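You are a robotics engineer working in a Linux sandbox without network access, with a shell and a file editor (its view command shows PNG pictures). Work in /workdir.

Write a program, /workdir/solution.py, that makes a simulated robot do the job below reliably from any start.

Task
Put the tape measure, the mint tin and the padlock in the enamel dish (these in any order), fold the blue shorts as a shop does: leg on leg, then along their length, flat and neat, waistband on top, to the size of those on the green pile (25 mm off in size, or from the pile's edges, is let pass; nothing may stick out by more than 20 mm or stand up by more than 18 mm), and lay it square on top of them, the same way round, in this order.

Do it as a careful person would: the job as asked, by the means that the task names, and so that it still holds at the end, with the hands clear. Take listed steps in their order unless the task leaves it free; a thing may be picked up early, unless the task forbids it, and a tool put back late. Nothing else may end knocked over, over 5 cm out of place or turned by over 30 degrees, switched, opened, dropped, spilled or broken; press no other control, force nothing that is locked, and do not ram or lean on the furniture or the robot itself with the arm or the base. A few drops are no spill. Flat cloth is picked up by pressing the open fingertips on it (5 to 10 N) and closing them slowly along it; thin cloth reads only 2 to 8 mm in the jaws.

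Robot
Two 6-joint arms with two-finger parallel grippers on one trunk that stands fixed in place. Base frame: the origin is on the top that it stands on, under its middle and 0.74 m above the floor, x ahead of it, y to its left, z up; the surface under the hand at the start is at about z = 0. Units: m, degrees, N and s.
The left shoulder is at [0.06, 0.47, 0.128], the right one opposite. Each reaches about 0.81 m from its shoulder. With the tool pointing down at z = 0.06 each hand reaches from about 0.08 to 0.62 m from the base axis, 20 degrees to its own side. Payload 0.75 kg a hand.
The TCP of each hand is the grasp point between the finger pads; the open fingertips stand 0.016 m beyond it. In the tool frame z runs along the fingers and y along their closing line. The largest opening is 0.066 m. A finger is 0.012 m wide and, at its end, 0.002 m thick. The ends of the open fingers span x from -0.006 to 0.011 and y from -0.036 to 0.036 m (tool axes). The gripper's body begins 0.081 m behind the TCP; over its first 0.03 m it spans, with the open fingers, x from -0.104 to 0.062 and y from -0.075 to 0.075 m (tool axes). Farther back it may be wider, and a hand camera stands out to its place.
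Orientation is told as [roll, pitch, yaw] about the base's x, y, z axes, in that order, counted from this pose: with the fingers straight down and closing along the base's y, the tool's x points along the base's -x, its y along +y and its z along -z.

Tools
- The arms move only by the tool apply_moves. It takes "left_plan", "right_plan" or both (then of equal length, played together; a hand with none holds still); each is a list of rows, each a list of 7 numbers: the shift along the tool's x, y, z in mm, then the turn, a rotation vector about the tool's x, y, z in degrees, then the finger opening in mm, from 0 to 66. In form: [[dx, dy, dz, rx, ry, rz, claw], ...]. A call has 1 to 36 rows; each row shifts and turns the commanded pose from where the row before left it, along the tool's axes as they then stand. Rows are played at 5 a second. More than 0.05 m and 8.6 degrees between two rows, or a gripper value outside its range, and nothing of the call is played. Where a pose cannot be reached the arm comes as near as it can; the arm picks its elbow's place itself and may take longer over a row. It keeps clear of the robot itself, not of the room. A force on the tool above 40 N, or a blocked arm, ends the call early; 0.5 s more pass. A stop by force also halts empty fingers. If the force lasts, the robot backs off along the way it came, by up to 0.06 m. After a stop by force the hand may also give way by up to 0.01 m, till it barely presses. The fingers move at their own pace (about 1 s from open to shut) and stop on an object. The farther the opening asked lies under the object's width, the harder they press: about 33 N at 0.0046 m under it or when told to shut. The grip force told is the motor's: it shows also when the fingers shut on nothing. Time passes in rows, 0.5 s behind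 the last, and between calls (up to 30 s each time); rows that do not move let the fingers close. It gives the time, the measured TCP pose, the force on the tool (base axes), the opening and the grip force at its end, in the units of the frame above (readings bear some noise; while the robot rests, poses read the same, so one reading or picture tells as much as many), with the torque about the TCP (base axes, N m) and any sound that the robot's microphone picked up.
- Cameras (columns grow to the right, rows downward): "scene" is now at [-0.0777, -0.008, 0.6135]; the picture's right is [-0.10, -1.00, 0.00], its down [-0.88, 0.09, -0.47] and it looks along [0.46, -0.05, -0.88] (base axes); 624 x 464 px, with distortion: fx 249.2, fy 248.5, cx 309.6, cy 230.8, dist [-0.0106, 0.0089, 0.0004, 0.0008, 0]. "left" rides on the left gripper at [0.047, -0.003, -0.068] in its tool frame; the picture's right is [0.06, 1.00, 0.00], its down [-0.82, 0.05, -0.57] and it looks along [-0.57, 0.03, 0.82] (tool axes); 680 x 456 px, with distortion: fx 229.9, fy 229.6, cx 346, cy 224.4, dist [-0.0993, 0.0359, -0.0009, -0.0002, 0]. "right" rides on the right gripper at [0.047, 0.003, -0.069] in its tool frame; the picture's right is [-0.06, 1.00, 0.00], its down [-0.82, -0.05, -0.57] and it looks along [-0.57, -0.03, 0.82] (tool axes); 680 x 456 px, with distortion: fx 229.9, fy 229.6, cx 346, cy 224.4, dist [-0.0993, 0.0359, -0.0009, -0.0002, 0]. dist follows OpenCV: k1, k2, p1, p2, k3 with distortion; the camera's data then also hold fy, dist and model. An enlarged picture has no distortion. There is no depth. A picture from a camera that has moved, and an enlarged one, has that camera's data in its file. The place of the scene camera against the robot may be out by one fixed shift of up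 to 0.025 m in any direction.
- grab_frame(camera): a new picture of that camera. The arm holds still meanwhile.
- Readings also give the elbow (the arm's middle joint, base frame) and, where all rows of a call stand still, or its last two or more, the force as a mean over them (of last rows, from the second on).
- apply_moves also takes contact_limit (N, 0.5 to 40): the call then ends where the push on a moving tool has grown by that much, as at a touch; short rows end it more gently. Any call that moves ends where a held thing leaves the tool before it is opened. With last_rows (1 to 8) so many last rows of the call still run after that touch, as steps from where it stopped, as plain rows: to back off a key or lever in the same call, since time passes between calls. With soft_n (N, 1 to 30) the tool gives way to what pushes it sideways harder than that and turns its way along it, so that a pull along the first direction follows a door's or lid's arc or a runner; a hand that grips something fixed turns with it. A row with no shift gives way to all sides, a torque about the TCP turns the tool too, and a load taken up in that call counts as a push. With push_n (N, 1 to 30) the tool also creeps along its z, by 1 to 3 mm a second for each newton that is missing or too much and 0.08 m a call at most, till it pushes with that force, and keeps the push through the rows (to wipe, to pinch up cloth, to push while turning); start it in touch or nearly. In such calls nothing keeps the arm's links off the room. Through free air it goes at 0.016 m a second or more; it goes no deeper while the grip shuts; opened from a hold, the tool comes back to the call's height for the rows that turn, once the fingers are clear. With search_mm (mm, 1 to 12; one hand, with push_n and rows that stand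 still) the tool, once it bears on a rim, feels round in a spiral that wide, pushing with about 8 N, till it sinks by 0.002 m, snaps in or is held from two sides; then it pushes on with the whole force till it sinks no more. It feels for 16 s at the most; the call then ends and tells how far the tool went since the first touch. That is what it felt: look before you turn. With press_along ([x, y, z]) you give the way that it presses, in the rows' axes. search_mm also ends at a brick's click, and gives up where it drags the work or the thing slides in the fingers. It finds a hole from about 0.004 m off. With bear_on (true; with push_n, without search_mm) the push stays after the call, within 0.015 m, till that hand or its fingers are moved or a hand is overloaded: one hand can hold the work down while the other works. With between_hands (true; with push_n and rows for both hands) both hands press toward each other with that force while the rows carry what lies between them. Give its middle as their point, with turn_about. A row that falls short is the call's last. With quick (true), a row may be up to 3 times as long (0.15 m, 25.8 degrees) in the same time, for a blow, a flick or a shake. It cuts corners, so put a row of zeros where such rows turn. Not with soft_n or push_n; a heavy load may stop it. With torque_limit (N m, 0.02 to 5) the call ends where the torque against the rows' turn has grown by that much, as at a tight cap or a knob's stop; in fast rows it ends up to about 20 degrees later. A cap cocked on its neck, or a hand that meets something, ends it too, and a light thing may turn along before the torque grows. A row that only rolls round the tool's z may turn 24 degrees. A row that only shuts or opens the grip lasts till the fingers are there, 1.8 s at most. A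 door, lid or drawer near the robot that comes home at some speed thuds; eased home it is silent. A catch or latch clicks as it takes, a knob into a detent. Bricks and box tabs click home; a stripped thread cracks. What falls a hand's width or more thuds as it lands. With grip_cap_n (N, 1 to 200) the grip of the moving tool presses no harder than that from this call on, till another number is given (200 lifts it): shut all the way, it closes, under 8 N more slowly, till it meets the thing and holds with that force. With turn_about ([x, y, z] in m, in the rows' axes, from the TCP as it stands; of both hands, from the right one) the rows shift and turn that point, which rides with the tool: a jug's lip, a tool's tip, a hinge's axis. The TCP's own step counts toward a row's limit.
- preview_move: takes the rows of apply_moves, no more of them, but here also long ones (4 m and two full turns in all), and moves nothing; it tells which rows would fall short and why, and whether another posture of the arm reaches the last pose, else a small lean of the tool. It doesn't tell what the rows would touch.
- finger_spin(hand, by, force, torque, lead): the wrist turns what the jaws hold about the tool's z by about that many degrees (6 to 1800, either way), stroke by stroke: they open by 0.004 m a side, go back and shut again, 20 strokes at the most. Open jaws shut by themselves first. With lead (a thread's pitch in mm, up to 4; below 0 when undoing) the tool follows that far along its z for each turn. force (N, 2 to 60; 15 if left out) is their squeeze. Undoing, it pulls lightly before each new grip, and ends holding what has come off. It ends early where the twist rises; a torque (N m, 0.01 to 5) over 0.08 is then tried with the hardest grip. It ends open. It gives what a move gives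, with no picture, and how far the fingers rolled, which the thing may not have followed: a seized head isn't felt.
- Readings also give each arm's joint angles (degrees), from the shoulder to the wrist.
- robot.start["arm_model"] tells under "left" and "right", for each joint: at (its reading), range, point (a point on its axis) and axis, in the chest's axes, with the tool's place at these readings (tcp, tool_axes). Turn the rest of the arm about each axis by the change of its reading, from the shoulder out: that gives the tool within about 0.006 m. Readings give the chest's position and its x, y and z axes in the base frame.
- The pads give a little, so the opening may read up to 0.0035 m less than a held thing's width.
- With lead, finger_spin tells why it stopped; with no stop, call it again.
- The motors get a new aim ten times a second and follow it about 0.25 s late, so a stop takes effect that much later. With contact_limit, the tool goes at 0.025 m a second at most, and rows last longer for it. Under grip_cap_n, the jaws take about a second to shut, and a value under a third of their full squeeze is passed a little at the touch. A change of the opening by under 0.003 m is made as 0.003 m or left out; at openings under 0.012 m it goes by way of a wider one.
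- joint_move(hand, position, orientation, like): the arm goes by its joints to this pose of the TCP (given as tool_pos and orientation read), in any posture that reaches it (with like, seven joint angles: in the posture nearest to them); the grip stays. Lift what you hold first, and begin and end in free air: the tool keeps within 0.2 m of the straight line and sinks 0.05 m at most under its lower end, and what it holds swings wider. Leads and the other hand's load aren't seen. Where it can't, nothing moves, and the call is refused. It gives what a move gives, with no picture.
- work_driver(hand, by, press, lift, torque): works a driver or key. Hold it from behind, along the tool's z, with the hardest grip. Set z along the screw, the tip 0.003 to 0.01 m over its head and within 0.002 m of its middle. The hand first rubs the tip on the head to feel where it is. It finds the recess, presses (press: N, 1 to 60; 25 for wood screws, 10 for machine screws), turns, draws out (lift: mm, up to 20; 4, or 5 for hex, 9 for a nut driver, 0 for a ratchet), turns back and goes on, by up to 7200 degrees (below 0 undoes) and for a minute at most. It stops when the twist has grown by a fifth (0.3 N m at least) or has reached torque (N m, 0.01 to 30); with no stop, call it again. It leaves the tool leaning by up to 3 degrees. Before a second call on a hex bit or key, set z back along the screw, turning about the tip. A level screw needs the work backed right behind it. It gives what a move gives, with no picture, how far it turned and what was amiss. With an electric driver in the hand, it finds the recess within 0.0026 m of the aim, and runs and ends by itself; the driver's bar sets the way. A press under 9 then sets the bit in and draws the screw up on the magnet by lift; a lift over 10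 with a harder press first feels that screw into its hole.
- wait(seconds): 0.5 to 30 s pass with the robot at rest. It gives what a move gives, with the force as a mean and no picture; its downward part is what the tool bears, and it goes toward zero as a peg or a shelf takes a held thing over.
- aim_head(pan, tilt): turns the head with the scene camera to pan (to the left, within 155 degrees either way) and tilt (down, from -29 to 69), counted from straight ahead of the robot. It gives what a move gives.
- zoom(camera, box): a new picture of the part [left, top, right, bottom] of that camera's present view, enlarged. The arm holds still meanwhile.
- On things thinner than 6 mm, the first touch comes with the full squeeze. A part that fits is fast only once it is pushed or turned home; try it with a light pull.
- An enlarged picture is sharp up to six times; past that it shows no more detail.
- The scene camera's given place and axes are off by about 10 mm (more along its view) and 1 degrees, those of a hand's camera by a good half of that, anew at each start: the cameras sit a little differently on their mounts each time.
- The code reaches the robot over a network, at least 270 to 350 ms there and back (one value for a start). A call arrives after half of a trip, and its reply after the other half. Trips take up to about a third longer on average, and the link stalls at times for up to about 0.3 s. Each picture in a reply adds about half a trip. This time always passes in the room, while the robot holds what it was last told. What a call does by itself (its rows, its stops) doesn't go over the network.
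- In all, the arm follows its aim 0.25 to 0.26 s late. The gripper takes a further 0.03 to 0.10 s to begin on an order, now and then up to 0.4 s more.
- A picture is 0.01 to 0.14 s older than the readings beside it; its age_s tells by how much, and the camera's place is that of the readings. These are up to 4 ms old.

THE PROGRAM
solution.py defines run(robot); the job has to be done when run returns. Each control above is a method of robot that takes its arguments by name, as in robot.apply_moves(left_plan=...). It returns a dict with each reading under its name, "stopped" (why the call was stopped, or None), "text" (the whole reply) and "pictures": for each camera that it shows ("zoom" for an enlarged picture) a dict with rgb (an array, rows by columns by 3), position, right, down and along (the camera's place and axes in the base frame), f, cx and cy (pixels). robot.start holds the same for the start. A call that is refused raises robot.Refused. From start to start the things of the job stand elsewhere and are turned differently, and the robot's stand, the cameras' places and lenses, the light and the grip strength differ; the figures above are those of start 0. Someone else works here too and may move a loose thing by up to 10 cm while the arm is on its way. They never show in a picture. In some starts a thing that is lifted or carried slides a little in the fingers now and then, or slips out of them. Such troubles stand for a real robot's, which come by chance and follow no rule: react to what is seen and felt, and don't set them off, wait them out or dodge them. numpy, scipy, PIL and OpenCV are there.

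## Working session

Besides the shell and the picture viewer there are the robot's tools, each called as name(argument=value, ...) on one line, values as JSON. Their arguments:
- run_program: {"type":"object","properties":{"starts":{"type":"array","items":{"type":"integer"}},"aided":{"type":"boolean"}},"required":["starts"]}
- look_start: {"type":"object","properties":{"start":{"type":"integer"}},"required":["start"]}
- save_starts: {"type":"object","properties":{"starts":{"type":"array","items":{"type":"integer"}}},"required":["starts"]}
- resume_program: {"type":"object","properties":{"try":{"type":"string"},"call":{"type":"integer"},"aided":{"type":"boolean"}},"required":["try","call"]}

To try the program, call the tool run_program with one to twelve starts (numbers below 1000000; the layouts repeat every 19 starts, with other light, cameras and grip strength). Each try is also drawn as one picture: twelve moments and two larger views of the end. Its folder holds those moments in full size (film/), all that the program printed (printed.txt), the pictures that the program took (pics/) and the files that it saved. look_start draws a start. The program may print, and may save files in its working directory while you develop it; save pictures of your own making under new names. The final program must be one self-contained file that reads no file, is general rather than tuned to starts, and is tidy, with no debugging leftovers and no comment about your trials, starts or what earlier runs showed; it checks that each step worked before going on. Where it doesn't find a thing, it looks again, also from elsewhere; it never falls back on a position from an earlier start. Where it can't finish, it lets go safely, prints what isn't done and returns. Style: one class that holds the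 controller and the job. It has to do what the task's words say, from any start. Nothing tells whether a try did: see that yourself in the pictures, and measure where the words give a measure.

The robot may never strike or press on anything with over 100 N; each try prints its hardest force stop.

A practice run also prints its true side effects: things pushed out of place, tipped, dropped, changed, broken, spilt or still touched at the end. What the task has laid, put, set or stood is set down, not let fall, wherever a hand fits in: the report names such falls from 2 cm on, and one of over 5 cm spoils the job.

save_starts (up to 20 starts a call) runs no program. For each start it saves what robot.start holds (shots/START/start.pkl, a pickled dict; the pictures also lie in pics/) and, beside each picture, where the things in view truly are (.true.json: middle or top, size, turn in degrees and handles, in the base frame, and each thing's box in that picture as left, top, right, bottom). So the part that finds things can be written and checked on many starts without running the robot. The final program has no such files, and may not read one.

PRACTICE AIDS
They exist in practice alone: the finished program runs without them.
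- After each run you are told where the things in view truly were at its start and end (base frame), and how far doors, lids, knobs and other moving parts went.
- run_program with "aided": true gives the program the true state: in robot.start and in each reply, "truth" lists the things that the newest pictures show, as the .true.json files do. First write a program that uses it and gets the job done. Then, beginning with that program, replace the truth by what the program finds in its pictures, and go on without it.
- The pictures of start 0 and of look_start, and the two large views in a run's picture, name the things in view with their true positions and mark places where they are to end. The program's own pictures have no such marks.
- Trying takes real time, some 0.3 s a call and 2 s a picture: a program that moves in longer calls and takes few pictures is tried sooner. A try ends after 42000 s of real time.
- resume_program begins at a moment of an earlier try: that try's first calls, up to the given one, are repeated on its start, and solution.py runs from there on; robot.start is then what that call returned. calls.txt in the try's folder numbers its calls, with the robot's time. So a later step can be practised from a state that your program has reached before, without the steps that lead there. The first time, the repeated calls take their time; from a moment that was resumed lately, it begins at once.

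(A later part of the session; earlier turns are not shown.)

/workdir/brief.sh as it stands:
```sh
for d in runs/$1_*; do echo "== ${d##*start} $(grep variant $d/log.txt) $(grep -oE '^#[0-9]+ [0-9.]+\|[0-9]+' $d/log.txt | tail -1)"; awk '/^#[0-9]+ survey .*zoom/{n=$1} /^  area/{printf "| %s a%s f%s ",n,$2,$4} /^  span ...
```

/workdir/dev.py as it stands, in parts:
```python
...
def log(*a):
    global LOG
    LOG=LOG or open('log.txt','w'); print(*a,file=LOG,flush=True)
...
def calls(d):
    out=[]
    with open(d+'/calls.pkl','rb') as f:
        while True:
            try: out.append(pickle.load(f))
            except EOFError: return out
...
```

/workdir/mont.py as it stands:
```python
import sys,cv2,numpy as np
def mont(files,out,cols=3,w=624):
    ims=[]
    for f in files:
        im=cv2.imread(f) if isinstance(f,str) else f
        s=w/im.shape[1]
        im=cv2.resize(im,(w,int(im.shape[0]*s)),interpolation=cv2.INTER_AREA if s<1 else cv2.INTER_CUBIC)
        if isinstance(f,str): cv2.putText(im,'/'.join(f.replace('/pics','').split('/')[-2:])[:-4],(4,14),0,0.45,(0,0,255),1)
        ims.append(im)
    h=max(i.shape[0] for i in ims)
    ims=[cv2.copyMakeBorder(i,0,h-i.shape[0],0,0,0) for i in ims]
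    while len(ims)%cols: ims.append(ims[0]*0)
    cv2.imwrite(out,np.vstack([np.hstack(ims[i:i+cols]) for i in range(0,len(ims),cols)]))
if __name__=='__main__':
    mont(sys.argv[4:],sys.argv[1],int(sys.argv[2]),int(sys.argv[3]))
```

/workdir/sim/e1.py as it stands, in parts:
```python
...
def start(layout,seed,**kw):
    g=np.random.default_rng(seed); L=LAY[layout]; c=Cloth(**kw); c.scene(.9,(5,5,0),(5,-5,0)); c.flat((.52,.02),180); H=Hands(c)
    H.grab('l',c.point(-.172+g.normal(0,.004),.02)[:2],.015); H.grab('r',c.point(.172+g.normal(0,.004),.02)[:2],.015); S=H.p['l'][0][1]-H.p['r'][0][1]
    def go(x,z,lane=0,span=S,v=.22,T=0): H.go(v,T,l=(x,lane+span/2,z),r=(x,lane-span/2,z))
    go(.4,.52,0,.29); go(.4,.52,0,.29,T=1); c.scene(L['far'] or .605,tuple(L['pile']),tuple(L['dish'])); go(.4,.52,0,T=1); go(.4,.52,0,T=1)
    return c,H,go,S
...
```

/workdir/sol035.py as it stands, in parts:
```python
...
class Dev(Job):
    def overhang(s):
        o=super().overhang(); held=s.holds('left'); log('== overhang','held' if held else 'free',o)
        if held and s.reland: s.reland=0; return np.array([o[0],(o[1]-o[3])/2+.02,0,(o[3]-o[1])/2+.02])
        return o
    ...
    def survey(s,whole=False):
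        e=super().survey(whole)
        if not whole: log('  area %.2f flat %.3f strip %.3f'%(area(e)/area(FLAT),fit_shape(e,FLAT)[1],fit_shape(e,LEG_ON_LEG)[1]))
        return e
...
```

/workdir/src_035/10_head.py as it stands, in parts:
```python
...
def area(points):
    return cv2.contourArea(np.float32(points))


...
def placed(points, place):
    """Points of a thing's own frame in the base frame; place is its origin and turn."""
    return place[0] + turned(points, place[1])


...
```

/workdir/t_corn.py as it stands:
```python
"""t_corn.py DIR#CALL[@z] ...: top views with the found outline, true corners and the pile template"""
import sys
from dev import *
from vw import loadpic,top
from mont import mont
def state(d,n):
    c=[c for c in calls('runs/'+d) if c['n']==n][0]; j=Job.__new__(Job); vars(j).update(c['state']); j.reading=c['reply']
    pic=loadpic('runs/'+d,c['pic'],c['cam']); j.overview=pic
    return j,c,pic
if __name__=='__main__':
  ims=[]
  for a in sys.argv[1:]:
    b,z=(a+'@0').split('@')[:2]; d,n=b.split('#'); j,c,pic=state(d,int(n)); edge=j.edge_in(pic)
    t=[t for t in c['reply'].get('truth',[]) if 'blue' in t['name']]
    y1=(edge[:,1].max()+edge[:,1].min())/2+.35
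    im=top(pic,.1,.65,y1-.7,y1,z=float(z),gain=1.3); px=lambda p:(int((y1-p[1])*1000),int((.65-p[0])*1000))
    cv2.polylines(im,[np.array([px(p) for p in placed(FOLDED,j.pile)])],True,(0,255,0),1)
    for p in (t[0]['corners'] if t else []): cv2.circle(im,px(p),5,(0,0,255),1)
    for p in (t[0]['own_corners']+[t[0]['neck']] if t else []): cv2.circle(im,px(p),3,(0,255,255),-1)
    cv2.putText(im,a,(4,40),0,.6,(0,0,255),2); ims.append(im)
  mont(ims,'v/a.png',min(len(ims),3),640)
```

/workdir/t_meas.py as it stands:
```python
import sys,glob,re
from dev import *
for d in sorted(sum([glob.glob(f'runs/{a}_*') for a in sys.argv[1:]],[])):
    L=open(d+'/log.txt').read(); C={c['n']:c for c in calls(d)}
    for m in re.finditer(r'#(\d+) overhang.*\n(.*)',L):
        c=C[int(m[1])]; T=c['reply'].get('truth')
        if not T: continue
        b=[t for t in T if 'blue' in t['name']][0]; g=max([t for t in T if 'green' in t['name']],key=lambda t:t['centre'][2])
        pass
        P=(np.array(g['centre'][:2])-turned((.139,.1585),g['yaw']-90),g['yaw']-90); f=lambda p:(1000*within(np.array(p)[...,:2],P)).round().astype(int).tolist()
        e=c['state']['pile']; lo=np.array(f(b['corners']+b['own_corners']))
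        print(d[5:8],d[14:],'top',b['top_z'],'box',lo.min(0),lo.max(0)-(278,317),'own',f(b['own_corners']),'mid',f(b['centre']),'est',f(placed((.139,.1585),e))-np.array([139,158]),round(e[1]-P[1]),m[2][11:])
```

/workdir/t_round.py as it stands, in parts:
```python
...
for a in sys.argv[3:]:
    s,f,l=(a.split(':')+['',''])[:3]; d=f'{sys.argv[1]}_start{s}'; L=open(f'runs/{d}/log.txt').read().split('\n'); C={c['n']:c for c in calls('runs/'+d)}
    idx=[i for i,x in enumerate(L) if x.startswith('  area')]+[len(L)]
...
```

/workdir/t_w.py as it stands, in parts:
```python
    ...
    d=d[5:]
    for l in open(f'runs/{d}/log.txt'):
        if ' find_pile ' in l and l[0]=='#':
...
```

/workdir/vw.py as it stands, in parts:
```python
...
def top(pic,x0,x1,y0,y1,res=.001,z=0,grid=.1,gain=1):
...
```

run_program(starts=[115,116,117,120,121,122,125,126,127,129,130,132], aided=true)

```text
start 115: the program ran to its end; ended at 727 s after 362 calls; force stops 0; side effects: none; picture: runs/035_start115/film.png
truly, at the start (base frame, m): tape measure middle [0.492, -0.327, 0.01], turned -167.0 degrees; pocket dish top [0.327, -0.295, 0.004], turned -171.0 degrees; mint tin middle [0.533, -0.205, 0.009], turned 61.0 degrees; padlock middle [0.35, -0.138, 0.008], turned -84.0 degrees; blue shorts middle [0.358, 0.049, 0.029], its own corners (two of the hem, then the upper outer ends) [[0.432, -0.01, 0.008], [0.439, 0.107, 0.001], [0.283, 0.068, 0.002], [0.389, -0.045, 0.005]], the middle of its top edge [0.283, -0.038, 0.002], 20% lying open; enamel dish middle [0.327, -0.295, 0.013], turned -171.0 degrees
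truly, at the end (base frame, m): tape measure middle [0.349, -0.262, 0.014], turned -172.0 degrees; pocket dish top [0.327, -0.295, 0.004], turned -171.0 degrees; mint tin middle [0.336, -0.336, 0.013], turned 5.0 degrees; padlock middle [0.297, -0.266, 0.012], turned 4.0 degrees; blue shorts middle [0.375, 0.439, 0.042], its own corners (two of the hem, then the upper outer ends) [[0.297, 0.59, 0.033], [0.272, 0.59, 0.057], [0.205, 0.409, 0.04], [0.217, 0.424, 0.048]], the middle of its top edge [0.268, 0.263, 0.053], 32% lying open; folded green shorts middle [0.345, 0.45, 0.024], turned 110.0 degrees; folded green shorts middle [0.356, 0.448, 0.008], turned 109.0 degrees; enamel dish middle [0.327, -0.295, 0.013], turned -171.0 degrees
Looking at the shorts again: the fingers came up empty.
Looking at the shorts again: they do not lie leg on leg.

start 116: the program ran to its end; ended at 320 s after 178 calls; force stops 0; side effects: none; picture: runs/035_start116/film.png
truly, at the start (base frame, m): tape measure middle [0.42, -0.392, 0.01], turned 71.0 degrees; pocket dish top [0.26, -0.31, 0.004], turned 90.0 degrees; mint tin middle [0.351, -0.167, 0.009], turned -123.0 degrees; padlock middle [0.514, -0.423, 0.008], turned -154.0 degrees; blue shorts middle [0.354, 0.136, 0.029], its own corners (two of the hem, then the upper outer ends) [[0.384, 0.046, 0.008], [0.453, 0.141, 0.001], [0.301, 0.192, 0.002], [0.329, 0.041, 0.005]], the middle of its top edge [0.243, 0.104, 0.002], 20% lying open; folded green shorts middle [0.366, 0.449, 0.024], turned 101.0 degrees; folded green shorts middle [0.369, 0.456, 0.008], turned 99.0 degrees; enamel dish middle [0.26, -0.31, 0.013], turned 90.0 degrees
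truly, at the end (base frame, m): tape measure middle [0.238, -0.286, 0.014], turned -179.0 degrees; pocket dish top [0.261, -0.312, 0.004], turned 90.0 degrees; mint tin middle [0.304, -0.317, 0.013], turned -85.0 degrees; padlock middle [0.229, -0.344, 0.012], turned 98.0 degrees; blue shorts middle [0.38, 0.433, 0.044], its own corners (two of the hem, then the upper outer ends) [[0.313, 0.594, 0.033], [0.299, 0.607, 0.042], [0.241, 0.476, 0.047], [0.254, 0.466, 0.066]], the middle of its top edge [0.246, 0.299, 0.04], 29% lying open; folded green shorts middle [0.367, 0.459, 0.024], turned 97.0 degrees; folded green shorts middle [0.369, 0.463, 0.008], turned 96.0 degrees; enamel dish middle [0.261, -0.312, 0.013], turned 90.0 degrees

start 117: the program ran to its end; ended at 350 s after 197 calls; force stops 0; side effects: none; picture: runs/035_start117/film.png
truly, at the start (base frame, m): tape measure middle [0.331, -0.191, 0.01], turned 76.0 degrees; pocket dish top [0.26, -0.31, 0.004], turned 90.0 degrees; mint tin middle [0.512, -0.233, 0.009], turned -101.0 degrees; padlock middle [0.427, -0.399, 0.008], turned 100.0 degrees; blue shorts middle [0.367, 0.13, 0.029], its own corners (two of the hem, then the upper outer ends) [[0.441, 0.071, 0.008], [0.447, 0.188, 0.001], [0.292, 0.148, 0.002], [0.399, 0.037, 0.005]], the middle of its top edge [0.293, 0.042, 0.002], 20% lying open; folded green shorts middle [0.343, 0.54, 0.024], turned 102.0 degrees; folded green shorts middle [0.346, 0.547, 0.008], turned 99.0 degrees; enamel dish middle [0.26, -0.31, 0.013], turned 90.0 degrees
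truly, at the end (base frame, m): tape measure middle [0.232, -0.276, 0.025], turned 86.0 degrees; pocket dish top [0.259, -0.315, 0.004], turned 88.0 degrees; mint tin middle [0.301, -0.314, 0.013], turned -94.0 degrees; padlock middle [0.231, -0.34, 0.012], turned 86.0 degrees; blue shorts middle [0.356, 0.523, 0.043], its own corners (two of the hem, then the upper outer ends) [[0.283, 0.669, 0.033], [0.258, 0.686, 0.027], [0.218, 0.548, 0.048], [0.219, 0.508, 0.073]], the middle of its top edge [0.24, 0.388, 0.034], 30% lying open; folded green shorts middle [0.343, 0.547, 0.024], turned 99.0 degrees; folded green shorts middle [0.347, 0.546, 0.008], turned 98.0 degrees; enamel dish middle [0.259, -0.315, 0.013], turned 88.0 degrees

start 120: the program ran to its end; ended at 230 s after 141 calls; force stops 0; side effects: line shorts on the floor; picture: runs/035_start120/film.png
truly, at the start (base frame, m): tape measure middle [0.448, -0.416, 0.01], turned 154.0 degrees; pocket dish top [0.31, -0.36, 0.004], turned 90.0 degrees; mint tin middle [0.556, -0.414, 0.009], turned 147.0 degrees; padlock middle [0.523, -0.323, 0.008], turned 76.0 degrees; blue shorts middle [0.378, 0.015, 0.029], its own corners (two of the hem, then the upper outer ends) [[0.411, -0.075, 0.008], [0.477, 0.022, 0.001], [0.324, 0.069, 0.002], [0.357, -0.082, 0.005]], the middle of its top edge [0.269, -0.022, 0.002], 20% lying open; folded green shorts middle [0.372, 0.485, 0.024], turned 97.0 degrees; folded green shorts middle [0.377, 0.495, 0.008], turned 94.0 degrees; enamel dish middle [0.31, -0.36, 0.013], turned 90.0 degrees
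truly, at the end (base frame, m): tape measure middle [0.281, -0.341, 0.014], turned -94.0 degrees; pocket dish top [0.31, -0.361, 0.004], turned 90.0 degrees; mint tin middle [0.352, -0.366, 0.013], turned -94.0 degrees; padlock middle [0.28, -0.386, 0.012], turned 85.0 degrees; blue shorts middle [0.683, 0.22, -0.725], its own corners (two of the hem, then the upper outer ends) [[0.588, 0.167, -0.739], [0.606, 0.411, -0.738], [0.833, 0.229, -0.736], [0.701, -0.02, -0.734]], the middle of its top edge [0.807, 0.107, -0.738], 39% lying open; folded green shorts middle [0.367, 0.478, 0.024], turned 91.0 degrees; enamel dish middle [0.31, -0.361, 0.013], turned 90.0 degrees; folded green shorts middle [0.373, 0.481, 0.008], turned 91.0 degrees; clay flower pot middle [-0.11, 0.62, 0.05], turned 90.0 degrees
Looking at the shorts again: the cloth slipped.
Not done: the shorts folded and on the pile, the last look at the dish (the blue shorts were not found).

start 121: the program ran to its end; ended at 1089 s after 689 calls; force stops 0; side effects: none; picture: runs/035_start121/film.png
truly, at the start (base frame, m): tape measure middle [0.567, -0.36, 0.01], turned -29.0 degrees; pocket dish top [0.38, -0.334, 0.004], turned -29.0 degrees; mint tin middle [0.529, -0.228, 0.009], turned 160.0 degrees; padlock middle [0.607, -0.278, 0.008], turned -13.0 degrees; blue shorts middle [0.337, 0.067, 0.029], its own corners (two of the hem, then the upper outer ends) [[0.395, -0.009, 0.008], [0.429, 0.102, 0.001], [0.269, 0.102, 0.002], [0.344, -0.032, 0.005]], the middle of its top edge [0.243, 0.0, 0.002], 20% lying open; enamel dish middle [0.38, -0.334, 0.013], turned -29.0 degrees; folded green shorts middle [0.347, 0.385, 0.024], turned 97.0 degrees; folded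 green shorts middle [0.352, 0.394, 0.008], turned 94.0 degrees
truly, at the end (base frame, m): tape measure middle [0.351, -0.35, 0.014], turned -26.0 degrees; pocket dish top [0.383, -0.331, 0.004], turned -29.0 degrees; mint tin middle [0.404, -0.298, 0.013], turned 154.0 degrees; padlock middle [0.393, -0.368, 0.012], turned 151.0 degrees; blue shorts middle [0.383, 0.348, 0.041], its own corners (two of the hem, then the upper outer ends) [[0.307, 0.517, 0.034], [0.284, 0.521, 0.04], [0.219, 0.338, 0.026], [0.229, 0.31, 0.051]], the middle of its top edge [0.291, 0.172, 0.002], 33% lying open; enamel dish middle [0.383, -0.331, 0.013], turned -29.0 degrees; folded green shorts middle [0.348, 0.38, 0.008], turned 100.0 degrees; folded green shorts middle [0.373, 0.384, 0.024], turned 97.0 degrees
Looking at the shorts again: they do not lie leg on leg.
Looking at the shorts again: the fingers came up empty.
Looking at the shorts again: the fingers came up empty.
Looking at the shorts again: the fingers came up empty.
Looking at the shorts again: the fingers came up empty.
Looking at the shorts again: the fingers came up empty.
Looking at the shorts again: the fingers came up empty.
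Looking at the shorts again: the fingers came up empty.
Looking at the shorts again: the fingers came up empty.
Looking at the shorts again: the fingers came up empty.
Looking at the shorts again: the fingers came up empty.
Looking at the shorts again: the fingers came up empty.
Looking at the shorts again: the fingers came up empty.
Looking at the shorts again: the fingers came up empty.
Looking at the shorts again: the fingers came up empty.
Looking at the shorts again: the fingers came up empty.
Looking at the shorts again: the fingers came up empty.
Looking at the shorts again: the fingers came up empty.
Looking at the shorts again: the fingers came up empty.
Looking at the shorts again: the fingers came up empty.
Looking at the shorts again: the fingers came up empty.
Looking at the shorts again: the fingers came up empty.
Looking at the shorts again: the fingers came up empty.
Looking at the shorts again: the fingers came up empty.
Looking at the shorts again: the fingers came up empty.
Looking at the shorts again: the fingers came up empty.
Looking at the shorts again: the fingers came up empty.
Looking at the shorts again: the fingers came up empty.
Looking at the shorts again: the fingers came up empty.
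Looking at the shorts again: the fingers came up empty.
Looking at the shorts again: the fingers came up empty.
Not done: the shorts folded and on the pile, the last look at the dish (the shorts did not come out neat).

start 122: the program ran to its end; ended at 310 s after 174 calls; force stops 0; side effects: none; picture: runs/035_start122/film.png
truly, at the start (base frame, m): tape measure middle [0.462, -0.456, 0.01], turned 122.0 degrees; pocket dish top [0.26, -0.31, 0.004], turned 90.0 degrees; mint tin middle [0.538, -0.289, 0.009], turned -50.0 degrees; padlock middle [0.52, -0.205, 0.008], turned 82.0 degrees; blue shorts middle [0.299, 0.111, 0.029], its own corners (two of the hem, then the upper outer ends) [[0.356, 0.034, 0.008], [0.392, 0.145, 0.001], [0.232, 0.147, 0.002], [0.305, 0.012, 0.005]], the middle of its top edge [0.204, 0.045, 0.002], 20% lying open; enamel dish middle [0.26, -0.31, 0.013], turned 90.0 degrees
truly, at the end (base frame, m): tape measure middle [0.234, -0.29, 0.014], turned 177.0 degrees; pocket dish top [0.264, -0.312, 0.004], turned 89.0 degrees; mint tin middle [0.306, -0.315, 0.013], turned 87.0 degrees; padlock middle [0.233, -0.34, 0.012], turned 88.0 degrees; blue shorts middle [0.389, 0.55, 0.043], its own corners (two of the hem, then the upper outer ends) [[0.381, 0.705, 0.034], [0.389, 0.736, 0.013], [0.248, 0.629, 0.034], [0.261, 0.573, 0.07]], the middle of its top edge [0.225, 0.448, 0.033], 33% lying open; folded green shorts middle [0.38, 0.561, 0.024], turned 81.0 degrees; folded green shorts middle [0.387, 0.562, 0.008], turned 82.0 degrees; enamel dish middle [0.264, -0.312, 0.013], turned 89.0 degrees

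start 125: the program ran to its end; ended at 399 s after 221 calls; force stops 0; side effects: none; picture: runs/035_start125/film.png
truly, at the start (base frame, m): tape measure middle [0.53, -0.176, 0.01], turned -29.0 degrees; pocket dish top [0.31, -0.36, 0.004], turned 90.0 degrees; mint tin middle [0.398, -0.163, 0.009], turned 122.0 degrees; padlock middle [0.507, -0.384, 0.008], turned 34.0 degrees; blue shorts middle [0.385, 0.028, 0.029], its own corners (two of the hem, then the upper outer ends) [[0.414, -0.062, 0.008], [0.484, 0.031, 0.001], [0.333, 0.085, 0.002], [0.359, -0.067, 0.005]], the middle of its top edge [0.274, -0.003, 0.002], 20% lying open; enamel dish middle [0.31, -0.36, 0.013], turned 90.0 degrees
truly, at the end (base frame, m): tape measure middle [0.28, -0.337, 0.014], turned 1.0 degrees; pocket dish top [0.31, -0.36, 0.004], turned 90.0 degrees; mint tin middle [0.35, -0.355, 0.013], turned 94.0 degrees; padlock middle [0.276, -0.387, 0.012], turned 95.0 degrees; blue shorts middle [0.372, 0.497, 0.044], its own corners (two of the hem, then the upper outer ends) [[0.333, 0.669, 0.015], [0.344, 0.678, 0.004], [0.252, 0.523, 0.045], [0.208, 0.513, 0.052]], the middle of its top edge [0.24, 0.331, 0.038], 30% lying open; folded green shorts middle [0.351, 0.507, 0.024], turned 93.0 degrees; folded green shorts middle [0.356, 0.512, 0.008], turned 92.0 degrees; enamel dish middle [0.31, -0.36, 0.013], turned 90.0 degrees; clay flower pot middle [-0.11, 0.62, 0.05], turned 90.0 degrees

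start 126: the program ran to its end; ended at 585 s after 306 calls; force stops 2, the hardest at 49 N; side effects: none; picture: runs/035_start126/film.png
truly, at the start (base frame, m): tape measure middle [0.527, -0.387, 0.01], turned 129.0 degrees; pocket dish top [0.334, -0.347, 0.004], turned -180.0 degrees; mint tin middle [0.544, -0.277, 0.009], turned 85.0 degrees; padlock middle [0.386, -0.176, 0.008], turned 41.0 degrees; blue shorts middle [0.279, 0.11, 0.029], its own corners (two of the hem, then the upper outer ends) [[0.351, 0.048, 0.008], [0.362, 0.165, 0.001], [0.205, 0.131, 0.002], [0.307, 0.015, 0.005]], the middle of its top edge [0.201, 0.026, 0.002], 20% lying open; enamel dish middle [0.334, -0.347, 0.013], turned -180.0 degrees
truly, at the end (base frame, m): tape measure middle [0.36, -0.314, 0.014], turned 91.0 degrees; pocket dish top [0.334, -0.347, 0.004], turned -180.0 degrees; mint tin middle [0.335, -0.388, 0.013], turned 0.0 degrees; padlock middle [0.309, -0.32, 0.012], turned 0.0 degrees; blue shorts middle [0.347, 0.453, 0.043], its own corners (two of the hem, then the upper outer ends) [[0.225, 0.573, 0.033], [0.224, 0.596, 0.046], [0.197, 0.437, 0.041], [0.196, 0.452, 0.053]], the middle of its top edge [0.253, 0.281, 0.049], 30% lying open; folded green shorts middle [0.324, 0.466, 0.024], turned 109.0 degrees; folded green shorts middle [0.336, 0.462, 0.008], turned 108.0 degrees; enamel dish middle [0.334, -0.347, 0.013], turned -180.0 degrees

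start 127: the program ran to its end; ended at 1159 s after 654 calls; force stops 0; side effects: none; picture: runs/035_start127/film.png
truly, at the start (base frame, m): tape measure middle [0.498, -0.328, 0.01], turned -109.0 degrees; pocket dish top [0.26, -0.36, 0.004], turned 90.0 degrees; mint tin middle [0.267, -0.472, 0.009], turned 22.0 degrees; padlock middle [0.418, -0.266, 0.008], turned 136.0 degrees; blue shorts middle [0.337, 0.066, 0.029], its own corners (two of the hem, then the upper outer ends) [[0.393, -0.011, 0.008], [0.43, 0.1, 0.001], [0.27, 0.103, 0.002], [0.343, -0.033, 0.005]], the middle of its top edge [0.242, 0.001, 0.002], 20% lying open; folded green shorts middle [0.335, 0.487, 0.024], turned 108.0 degrees; folded green shorts middle [0.342, 0.489, 0.008], turned 105.0 degrees; enamel dish middle [0.26, -0.36, 0.013], turned 90.0 degrees
truly, at the end (base frame, m): tape measure middle [0.244, -0.329, 0.014], turned -5.0 degrees; pocket dish top [0.267, -0.36, 0.004], turned 90.0 degrees; mint tin middle [0.309, -0.359, 0.013], turned 93.0 degrees; padlock middle [0.238, -0.388, 0.012], turned 95.0 degrees; blue shorts middle [0.371, 0.48, 0.042], its own corners (two of the hem, then the upper outer ends) [[0.283, 0.613, 0.033], [0.271, 0.639, 0.044], [0.213, 0.499, 0.036], [0.241, 0.484, 0.076]], the middle of its top edge [0.257, 0.322, 0.046], 31% lying open; folded green shorts middle [0.357, 0.49, 0.024], turned 107.0 degrees; folded green shorts middle [0.366, 0.487, 0.008], turned 106.0 degrees; enamel dish middle [0.267, -0.36, 0.013], turned 90.0 degrees
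Looking at the shorts again: they do not lie leg on leg.
Looking at the shorts again: the fingers came up empty.
Looking at the shorts again: the fingers came up empty.
Looking at the shorts again: the fingers came up empty.
Looking at the shorts again: the cloth slipped.
Looking at the shorts again: the fingers came up empty.
Looking at the shorts again: the fingers came up empty.
Looking at the shorts again: the fingers came up empty.
Looking at the shorts again: the fingers came up empty.
Looking at the shorts again: the fingers came up empty.
Looking at the shorts again: the fingers came up empty.
Looking at the shorts again: the fingers came up empty.
Looking at the shorts again: the fingers came up empty.
Looking at the shorts again: the fingers came up empty.
Looking at the shorts again: the fingers came up empty.
Looking at the shorts again: the fingers came up empty.
Looking at the shorts again: the fingers came up empty.
Looking at the shorts again: the fingers came up empty.
Looking at the shorts again: the fingers came up empty.
Looking at the shorts again: the fingers came up empty.
Looking at the shorts again: the fingers came up empty.
Looking at the shorts again: the fingers came up empty.
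Looking at the shorts again: the fingers came up empty.
Looking at the shorts again: the fingers came up empty.
Looking at the shorts again: the fingers came up empty.
Looking at the shorts again: the fingers came up empty.
Looking at the shorts again: the fingers came up empty.
Looking at the shorts again: the fingers came up empty.
Looking at the shorts again: the fingers came up empty.
Looking at the shorts again: the fingers came up empty.
Looking at the shorts again: the fingers came up empty.
Looking at the shorts again: the fingers came up empty.
Not done: the shorts folded and on the pile, the last look at the dish (the shorts did not come out neat).

start 129: the program ran to its end; ended at 339 s after 179 calls; force stops 0; side effects: none; picture: runs/035_start129/film.png
truly, at the start (base frame, m): tape measure middle [0.462, -0.444, 0.01], turned -65.0 degrees; pocket dish top [0.31, -0.31, 0.004], turned 90.0 degrees; mint tin middle [0.593, -0.2, 0.009], turned 30.0 degrees; padlock middle [0.44, -0.085, 0.008], turned -83.0 degrees; blue shorts middle [0.324, 0.136, 0.029], its own corners (two of the hem, then the upper outer ends) [[0.406, 0.088, 0.008], [0.395, 0.205, 0.001], [0.247, 0.142, 0.002], [0.369, 0.048, 0.005]], the middle of its top edge [0.263, 0.038, 0.002], 20% lying open; enamel dish middle [0.31, -0.31, 0.013], turned 90.0 degrees; folded green shorts middle [0.334, 0.439, 0.024], turned 102.0 degrees; folded green shorts middle [0.336, 0.445, 0.008], turned 99.0 degrees
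truly, at the end (base frame, m): tape measure middle [0.285, -0.287, 0.014], turned -1.0 degrees; pocket dish top [0.31, -0.31, 0.004], turned 90.0 degrees; mint tin middle [0.354, -0.318, 0.013], turned 91.0 degrees; padlock middle [0.285, -0.337, 0.012], turned 92.0 degrees; blue shorts middle [0.332, 0.412, 0.044], its own corners (two of the hem, then the upper outer ends) [[0.224, 0.517, 0.034], [0.245, 0.587, 0.022], [0.193, 0.459, 0.048], [0.204, 0.398, 0.072]], the middle of its top edge [0.217, 0.299, 0.034], 30% lying open; folded green shorts middle [0.325, 0.435, 0.024], turned 99.0 degrees; folded green shorts middle [0.33, 0.436, 0.008], turned 98.0 degrees; enamel dish middle [0.31, -0.31, 0.013], turned 90.0 degrees

start 130: the program ran to its end; ended at 325 s after 192 calls; force stops 0; side effects: none; picture: runs/035_start130/film.png
truly, at the start (base frame, m): tape measure middle [0.518, -0.326, 0.01], turned 97.0 degrees; pocket dish top [0.26, -0.31, 0.004], turned 90.0 degrees; mint tin middle [0.334, -0.116, 0.009], turned 34.0 degrees; padlock middle [0.406, -0.401, 0.008], turned 139.0 degrees; blue shorts middle [0.282, 0.111, 0.029], its own corners (two of the hem, then the upper outer ends) [[0.35, 0.045, 0.008], [0.368, 0.161, 0.001], [0.209, 0.136, 0.002], [0.304, 0.015, 0.005]], the middle of its top edge [0.199, 0.031, 0.002], 20% lying open; folded green shorts middle [0.344, 0.532, 0.024], turned 87.0 degrees; folded green shorts middle [0.353, 0.541, 0.008], turned 84.0 degrees; enamel dish middle [0.26, -0.31, 0.013], turned 90.0 degrees
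truly, at the end (base frame, m): tape measure middle [0.226, -0.283, 0.014], turned 173.0 degrees; pocket dish top [0.26, -0.31, 0.004], turned 90.0 degrees; mint tin middle [0.302, -0.31, 0.013], turned 86.0 degrees; padlock middle [0.227, -0.332, 0.012], turned 87.0 degrees; blue shorts middle [0.366, 0.494, 0.043], its own corners (two of the hem, then the upper outer ends) [[0.301, 0.651, 0.033], [0.303, 0.68, 0.042], [0.232, 0.559, 0.048], [0.224, 0.544, 0.06]], the middle of its top edge [0.216, 0.395, 0.037], 30% lying open; folded green shorts middle [0.353, 0.523, 0.024], turned 86.0 degrees; folded green shorts middle [0.361, 0.527, 0.008], turned 84.0 degrees; enamel dish middle [0.26, -0.31, 0.013], turned 90.0 degrees

start 132: the program ran to its end; ended at 365 s after 209 calls; force stops 0; side effects: none; picture: runs/035_start132/film.png
truly, at the start (base frame, m): tape measure middle [0.589, -0.346, 0.01], turned 68.0 degrees; pocket dish top [0.31, -0.36, 0.004], turned 90.0 degrees; mint tin middle [0.475, -0.236, 0.009], turned 104.0 degrees; padlock middle [0.589, -0.203, 0.008], turned 75.0 degrees; blue shorts middle [0.289, 0.009, 0.029], its own corners (two of the hem, then the upper outer ends) [[0.356, -0.059, 0.008], [0.376, 0.057, 0.001], [0.217, 0.036, 0.002], [0.309, -0.088, 0.005]], the middle of its top edge [0.204, -0.07, 0.002], 20% lying open; enamel dish middle [0.31, -0.36, 0.013], turned 90.0 degrees
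truly, at the end (base frame, m): tape measure middle [0.281, -0.336, 0.014], turned 178.0 degrees; pocket dish top [0.313, -0.362, 0.004], turned 90.0 degrees; mint tin middle [0.351, -0.359, 0.013], turned 87.0 degrees; padlock middle [0.281, -0.39, 0.012], turned 88.0 degrees; blue shorts middle [0.343, 0.439, 0.044], its own corners (two of the hem, then the upper outer ends) [[0.285, 0.589, 0.033], [0.271, 0.615, 0.044], [0.193, 0.487, 0.034], [0.208, 0.433, 0.064]], the middle of its top edge [0.218, 0.302, 0.035], 32% lying open; folded green shorts middle [0.339, 0.458, 0.024], turned 95.0 degrees; enamel dish middle [0.313, -0.362, 0.013], turned 90.0 degrees; folded green shorts middle [0.344, 0.461, 0.008], turned 93.0 degrees
```

```bash
cd /workdir && export OMP_NUM_THREADS=1
sh brief.sh 035 | sed -E 's/(\| #[0-9]+ a[.0-9]+ f[.0-9]+ (SHAKE )?!fingers-came ){3,}/ ...empty... /g' | cut -c1-900; sed -i "s/if len(sys.argv)==2 and d.endswith('99'): print(b,g)/pass/; s/'size',b.get('size'),//" t_meas.py; python t_meas.py 035 | cut -c1-220
```

```text
== 115  #357 722.6|3854
| #77 a.22 f.255 s.346 d.42 any | #91 a.46 f.165 s.499 d.42 waist | #107 a.54 f.174 s.527 d.39 legs | #121 a.64 f.156 s.346 d.47 waist | #142 a.96 f.014 front.032 | #157 a.48 f.254 | #170 a.48 f.244 !fingers-came | #181 a.48 f.252 | #184 a.48 f.252  held [ .0055  .1212  .013  -.0027] held [.0139 .0569 .0136 .0062] held [.0091 .0512 .0204 .004 ] held [-.0082  .0528  .0244  .0033] free [-.0073  .0528  .0128  .0023] ACC False | #222 a.36 f.223 !do-not | #232 a.37 f.224 SHAKE any | #251 a.35 f.272 s.347 d.47 legs | #266 a.51 f.174 s.534 d.45 legs | #282 a.63 f.180 s.332 d.47 waist | #304 a.93 f.020 front.034 | #319 a.48 f.249 | #332 a.48 f.249  held [.0059 .0081 .0296 .0083] free [.0058 .0082 .0145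 .0067] ACC True 
== 116  #173 315.5|1721
| #77 a.22 f.233 s.343 d.38 any | #93 a.46 f.228 s.324 d.47 waist | #113 a.94 f.032 front.029 | #128 a.49 f.260 | #141 a.50 f.260  held [ .011  -.0158  .0154  .0251] held [-.0051 -.0024  .0204  .0135] free [-.0047  .0027  .0112  .0085] ACC True 
== 117  #192 345.2|1700
| #91 a.22 f.251 s.219 d.45 any | #103 a.49 f.197 s.289 d.47 waist | #123 a.92 f.032 front.016 | #140 a.48 f.261 | #153 a.48 f.262  held [ .0015  .0136 -.0072 -.0043] held [-.0015  .0043  .0009 -.0136] free [-.004   .0049 -.0077 -.0161] ACC True 
== 120  #139 228.2|1137
| #77 a.22 f.229 s.217 d.43 any | #91 a.44 f.208 s.334 d.28 legs | #106 a.48 f.194 s.295 d.47 !cloth-slipped !blue-shorts !blue-shorts 
== 121  #687 1086.5|4088
| #77 a.22 f.260 s.242 d.41 any | #89 a.46 f.205 s.520 d.35 legs | #106 a.61 f.154 s.356 d.47 waist | #128 a.95 f.014 front.032 | #143 a.50 f.246 | #151 a.50 f.247  held [.0078 .0024 .0083 .0257] held [.0097 .0199 .0129 .0134] held [.006  .0216 .0177 .0172] held [.0048 .0177 .0204 .0191] free [.0042 .0182 .0185 .0182] ACC False | #187 a.38 f.209 !do-not  ...empty... !shorts-did !shorts-did 
== 122  #169 305.4|1690
| #73 a.21 f.261 s.241 d.42 any | #87 a.41 f.183 s.333 d.47 waist | #107 a.94 f.026 front.033 | #122 a.50 f.246 | #135 a.51 f.246  held [-.0003 -.0027  .0123  .0024] held [.005  .0037 .0119 .0005] free [ .0053  .0045  .0069 -.0005] ACC True 
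== 125  #216 394.0|2075
| #112 a.22 f.229 s.275 d.40 any | #129 a.41 f.221 s.384 d.47 waist | #151 a.95 f.019 front.027 | #166 a.52 f.246 | #179 a.52 f.247  held [.0029 .02   .0085 .0003] held [ .0023  .021   .0075 -.0024] held [.0023 .0084 .0092 .0042] free [.0013 .01   .0049 .0015] ACC True 
== 126  #301 580.0|3070
| #87 a.21 f.228 s.283 d.42 any | #100 a.36 f.235 s.316 d.30 legs | #115 a.46 f.230 s.387 d.34 legs | #130 a.48 f.179 s.515 d.34 legs | #146 a.62 f.156 s.340 d.47 waist | #168 a.59 f.129 s.567 d.45 legs | #182 a.56 f.169 SHAKE any | #199 a.33 f.287 s.322 d.43 legs | #213 a.57 f.156 s.515 d.45 legs | #230 a.62 f.159 s.342 d.47 waist | #252 a.95 f.015 front.032 | #267 a.50 f.246 | #280 a.50 f.247  held [-.0036 -.006   .0124 -.0011] free [-.0036 -.0056  .0026 -.0031] ACC True 
== 127  #652 1156.9|5682
| #77 a.22 f.259 s.497 d.35 any | #94 a.60 f.167 s.342 d.47 waist | #115 a.95 f.020 front.030 | #130 a.49 f.250 | #143 a.49 f.250  held [ .0022 -.0193  .0209  .0155] held [ .0081 -.0033  .0229  .0065] free [.0078 .0012 .0143 .0055] ACC True | #165 a.33 f.239 !do-not  ...empty... | #224 a.35 f.236 SHAKE !cloth-slipped  ...empty... !shorts-did !shorts-did 
== 129  #174 334.1|1799
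| #77 a.21 f.246 s.487 d.42 any | #92 a.57 f.157 s.336 d.47 waist | #114 a.95 f.021 front.032 | #129 a.51 f.249 | #142 a.51 f.249  held [-.0034 -.0022  .0008  .0005] held [-.0055  .0053 -.0011 -.0046] free [-.0075  .0057 -.0046 -.0039] ACC True 
== 130  #187 320.3|1689
| #90 a.21 f.255 s.300 d.37 any | #103 a.42 f.204 s.341 d.40 legs | #118 a.57 f.144 s.327 d.47 waist | #138 a.94 f.020 front.029 | #153 a.50 f.252 | #166 a.50 f.252  held [-.0074 -.0025  .0095 -.0057] free [-.0143  .0017  .009  -.0074] ACC True 
== 132  #204 359.7|1753
| #101 a.21 f.262 s.228 d.35 any | #113 a.38 f.221 s.303 d.41 legs | #128 a.54 f.147 s.335 d.47 waist | #148 a.95 f.024 front.030 | #165 a.50 f.253 | #178 a.50 f.253  held [ .0057  .0086 -.0004  .0039] free [ .0062  .0086 -.0042  .0041] ACC True 
035 115 top 0.096 box [  -4 -118] [ 9 -9] own [[114, 308], [132, -48], [37, -18], [4, 193]] mid [130, 74] est [ 1 -1] -1  held [ 0.0055  0.1212  0.013  -0.0027]
035 115 top 0.085 box [-16 -26] [12 18] own [[112, 335], [79, -10], [-16, 53], [7, 212]] mid [129, 106] est [ 1 -1] -1  held [0.0139 0.0569 0.0136 0.0062]
035 115 top 0.081 box [-14 -18] [18 10] own [[114, 327], [105, 11], [-14, 95], [15, 209]] mid [136, 113] est [ 0 -1] -1  held [0.0091 0.0512 0.0204 0.004 ]
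035 115 top 0.085 box [ 18 -12] [23 11] own [[122, 328], [111, 24], [25, 51], [18, 213]] mid [136, 114] est [ 0 -1] -2  held [-0.0082  0.0528  0.0244  0.0033]
035 115 top 0.083 box [ 19 -15] [18 10] own [[119, 327], [113, 24], [27, 50], [19, 210]] mid [137, 113] est [ 0 -1] -1  free [-0.0073  0.0528  0.0128  0.0023]
035 115 top 0.069 box [-7 -6] [13 -2] own [[139, 307], [118, 315], [-7, 167], [10, 178]] mid [164, 139] est [1 1] -1  held [0.0059 0.0081 0.0296 0.0083]
035 115 top 0.065 box [-7 -6] [ 5 -1] own [[139, 307], [117, 316], [-7, 167], [10, 178]] mid [164, 138] est [1 1] -1  free [0.0058 0.0082 0.0145 0.0067]
035 116 top 0.072 box [-12  19] [12 24] own [[102, 318], [95, 335], [9, 204], [20, 201]] mid [146, 151] est [-2  2] -1  held [ 0.011  -0.0158  0.0154  0.0251]
035 116 top 0.07 box [2 8] [14  1] own [[99, 298], [88, 312], [15, 190], [27, 181]] mid [150, 132] est [-2  2] -1  held [-0.0051 -0.0024  0.0204  0.0135]
035 116 top 0.07 box [-1 -4] [11  3] own [[102, 299], [89, 314], [16, 191], [28, 180]] mid [148, 131] est [-2  2] -2  free [-0.0047  0.0027  0.0112  0.0085]
035 117 top 0.074 box [  2 -12] [-7  7] own [[101, 287], [82, 312], [10, 165], [2, 135]] mid [144, 127] est [-1  0] -1  held [ 0.0015  0.0136 -0.0072 -0.0043]
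035 117 top 0.076 box [ 7 -4] [-8  4] own [[99, 289], [81, 308], [12, 181], [7, 140]] mid [147, 134] est [-1  0] -1  held [-0.0015  0.0043  0.0009 -0.0136]
035 117 top 0.075 box [ 9 -4] [-7  4] own [[99, 289], [78, 309], [15, 180], [9, 140]] mid [148, 133] est [-1  0] -1  free [-0.004   0.0049 -0.0077 -0.0161]
035 121 top 0.069 box [-22 -41] [-3 -3] own [[77, 308], [55, 314], [-13, 150], [-22, 110]] mid [134, 130] est [-13 -24] 13  held [0.0078 0.0024 0.0083 0.0257]
035 121 top 0.068 box [-22 -59] [  2 -15] own [[83, 300], [61, 302], [-22, 132], [-18, 96]] mid [139, 118] est [-13 -24] 13  held [0.0097 0.0199 0.0129 0.0134]
035 121 top 0.067 box [-19 -59] [  5 -12] own [[86, 298], [65, 305], [-19, 130], [-14, 100]] mid [143, 120] est [-13 -24] 13  held [0.006  0.0216 0.0177 0.0172]
035 121 top 0.067 box [-20 -57] [  8 -10] own [[87, 300], [66, 307], [-20, 132], [-13, 104]] mid [145, 124] est [-13 -24] 13  held [0.0048 0.0177 0.0204 0.0191]
035 121 top 0.068 box [-19 -56] [11 -9] own [[88, 300], [66, 308], [-19, 133], [-13, 104]] mid [145, 124] est [-13 -24] 13  free [0.0042 0.0182 0.0185 0.0182]
035 122 top 0.081 box [ 3 13] [ 7 29] own [[120, 305], [124, 337], [6, 202], [20, 151]] mid [151, 150] est [1 3] -2  held [-0.0003 -0.0027  0.0123  0.0024]
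035 122 top 0.074 box [-1  4] [ 6 28] own [[117, 299], [122, 337], [-1, 203], [17, 151]] mid [149, 148] est [1 3] -2  held [0.005  0.0037 0.0119 0.0005]
035 122 top 0.074 box [-2  4] [ 4 27] own [[117, 299], [121, 336], [-2, 203], [20, 150]] mid [149, 147] est [1 3] -2  free [ 0.0053  0.0045  0.0069 -0.0005]
035 125 top 0.066 box [ -7 -23] [ 4 17] own [[134, 320], [149, 334], [-3, 174], [-7, 149]] mid [153, 138] est [0 0] 0  held [0.0029 0.02   0.0085 0.0003]
035 125 top 0.07 box [ -7 -21] [ 4 19] own [[131, 321], [148, 333], [-7, 165], [-3, 152]] mid [155, 143] est [0 0] 0  held [ 0.0023  0.021   0.0075 -0.0024]
035 125 top 0.073 box [ -4 -10] [ 6 27] own [[130, 324], [147, 341], [41, 179], [-4, 172]] mid [159, 149] est [0 0] 0  held [0.0023 0.0084 0.0092 0.0042]
035 125 top 0.072 box [ -4 -10] [ 1 27] own [[128, 322], [141, 339], [41, 180], [-4, 171]] mid [159, 148] est [-1  1] 1  free [0.0013 0.01   0.0049 0.0015]
035 126 top 0.069 box [9 8] [ 3 -3] own [[81, 293], [89, 314], [9, 174], [14, 188]] mid [156, 138] est [2 1] -1  held [-0.0036 -0.006   0.0124 -0.0011]
035 126 top 0.068 box [9 8] [ 0 -3] own [[81, 293], [88, 314], [9, 174], [14, 188]] mid [155, 138] est [2 1] -1  free [-0.0036 -0.0056  0.0026 -0.0031]
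035 127 top 0.073 box [-5 25] [20 27] own [[107, 317], [101, 344], [6, 213], [23, 205]] mid [152, 157] est [1 3] -2  held [ 0.0022 -0.0193  0.0209  0.0155]
035 127 top 0.08 box [-10   9] [20  9] own [[106, 298], [103, 326], [4, 212], [27, 184]] mid [148, 145] est [1 3] -2  held [ 0.0081 -0.0033  0.0229  0.0065]
035 127 top 0.08 box [-7  0] [15 10] own [[104, 298], [100, 327], [4, 210], [28, 182]] mid [149, 145] est [1 3] -1  free [0.0078 0.0012 0.0143 0.0055]
035 129 top 0.073 box [-1 10] [-9 19] own [[65, 274], [87, 324], [10, 206], [11, 154]] mid [144, 140] est [-1  1] 0  held [-0.0034 -0.0022  0.0008  0.0005]
035 129 top 0.076 box [4 7] [-11  18] own [[54, 256], [87, 323], [11, 204], [8, 148]] mid [142, 137] est [-1  1] 0  held [-0.0055  0.0053 -0.0011 -0.0046]
035 129 top 0.074 box [3 2] [-7 18] own [[53, 256], [86, 323], [12, 203], [13, 142]] mid [142, 135] est [-2  0] 0  free [-0.0075  0.0057 -0.0046 -0.0039]
035 130 top 0.074 box [3 7] [-2 -3] own [[75, 284], [75, 314], [10, 189], [3, 173]] mid [150, 135] est [-1  2] -2  held [-0.0074 -0.0025  0.0095 -0.0057]
035 130 top 0.062 box [9 4] [-3 -5] own [[78, 283], [77, 312], [16, 185], [9, 170]] mid [154, 130] est [-1  2] -2  free [-0.0143  0.0017  0.009  -0.0074]
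035 132 top 0.083 box [-4 -5] [1 3] own [[96, 293], [85, 320], [-4, 200], [7, 146]] mid [143, 141] est [ 0 -1] -1  held [ 0.0057  0.0086 -0.0004  0.0039]
035 132 top 0.083 box [-4 -5] [-4  4] own [[96, 293], [85, 321], [-4, 200], [7, 146]] mid [142, 141] est [ 0 -1] -1  free [ 0.0062  0.0086 -0.0042  0.0041]
```

```bash
cd /workdir && export OMP_NUM_THREADS=1 && cat > t_pk.py <<'E'
"""t_pk.py RUN MODE starts..: last flat / strip / packet, rectified"""
import re
from t_corn import *
ims=[]
for s in sys.argv[3:]:
    d=f'{sys.argv[1]}_start{s}'; L=open(f'runs/{d}/log.txt').read(); C={c['n']:c for c in calls('runs/'+d)}
    k=[m for m in re.finditer(r'#(\d+) overhang.*\n== overhang free',L)][-1]; n=int(k[1])
    ns=int(re.findall(r'#(\d+) survey.*\n  area.*\n== strip',L[:k.start()])[-1]); nf=int(re.findall(r'#(\d+) survey.*\n  area 0.9',L[:k.start()])[-1])
    for mode in sys.argv[2]:
        m={'f':nf,'s':ns,'p':n}[mode]; j,c,pic=state(d,m); t=[t for t in c['reply']['truth'] if 'blue' in t['name']][0]
        x0,x1,y0,y1,z={'f':(.06,.64,-.28,.42,.005),'s':(.08,.66,-.22,.2,.008),'p':(.13,.55,.11,.55,.05)}[mode]; res=(x1-x0)/440
        im=top(pic,x0,x1,y0,y1,res=res,z=z,gain=1.4,grid=0)[:440]; px=lambda p:(int((y1-p[1])/res),int((x1-p[0])/res))
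        if mode=='p': cv2.polylines(im,[np.array([px(p) for p in placed(FOLDED,j.pile)])],True,(0,255,0),1)
        for q,p in enumerate(t['own_corners']): cv2.circle(im,px(p),3,(0,255,255) if q%2==0 else (0,0,255),-1)
        cv2.putText(im,f"{s} {t['top_z']}",(4,20),0,.6,(0,0,255),2); ims.append(im)
rows=[];row=[]
for im in ims:
    if sum(i.shape[1] for i in row)+im.shape[1]>1990: rows.append(row); row=[]
    row.append(im)
rows.append(row); cv2.imwrite('v/a.png',np.vstack([cv2.copyMakeBorder(np.hstack(r),0,0,0,1990-sum(i.shape[1] for i in r),0) for r in rows]))
E
python t_pk.py 035 sp 130 115 126 116 125 122 129 117 127 132 && echo ok
```

```text
ok
```

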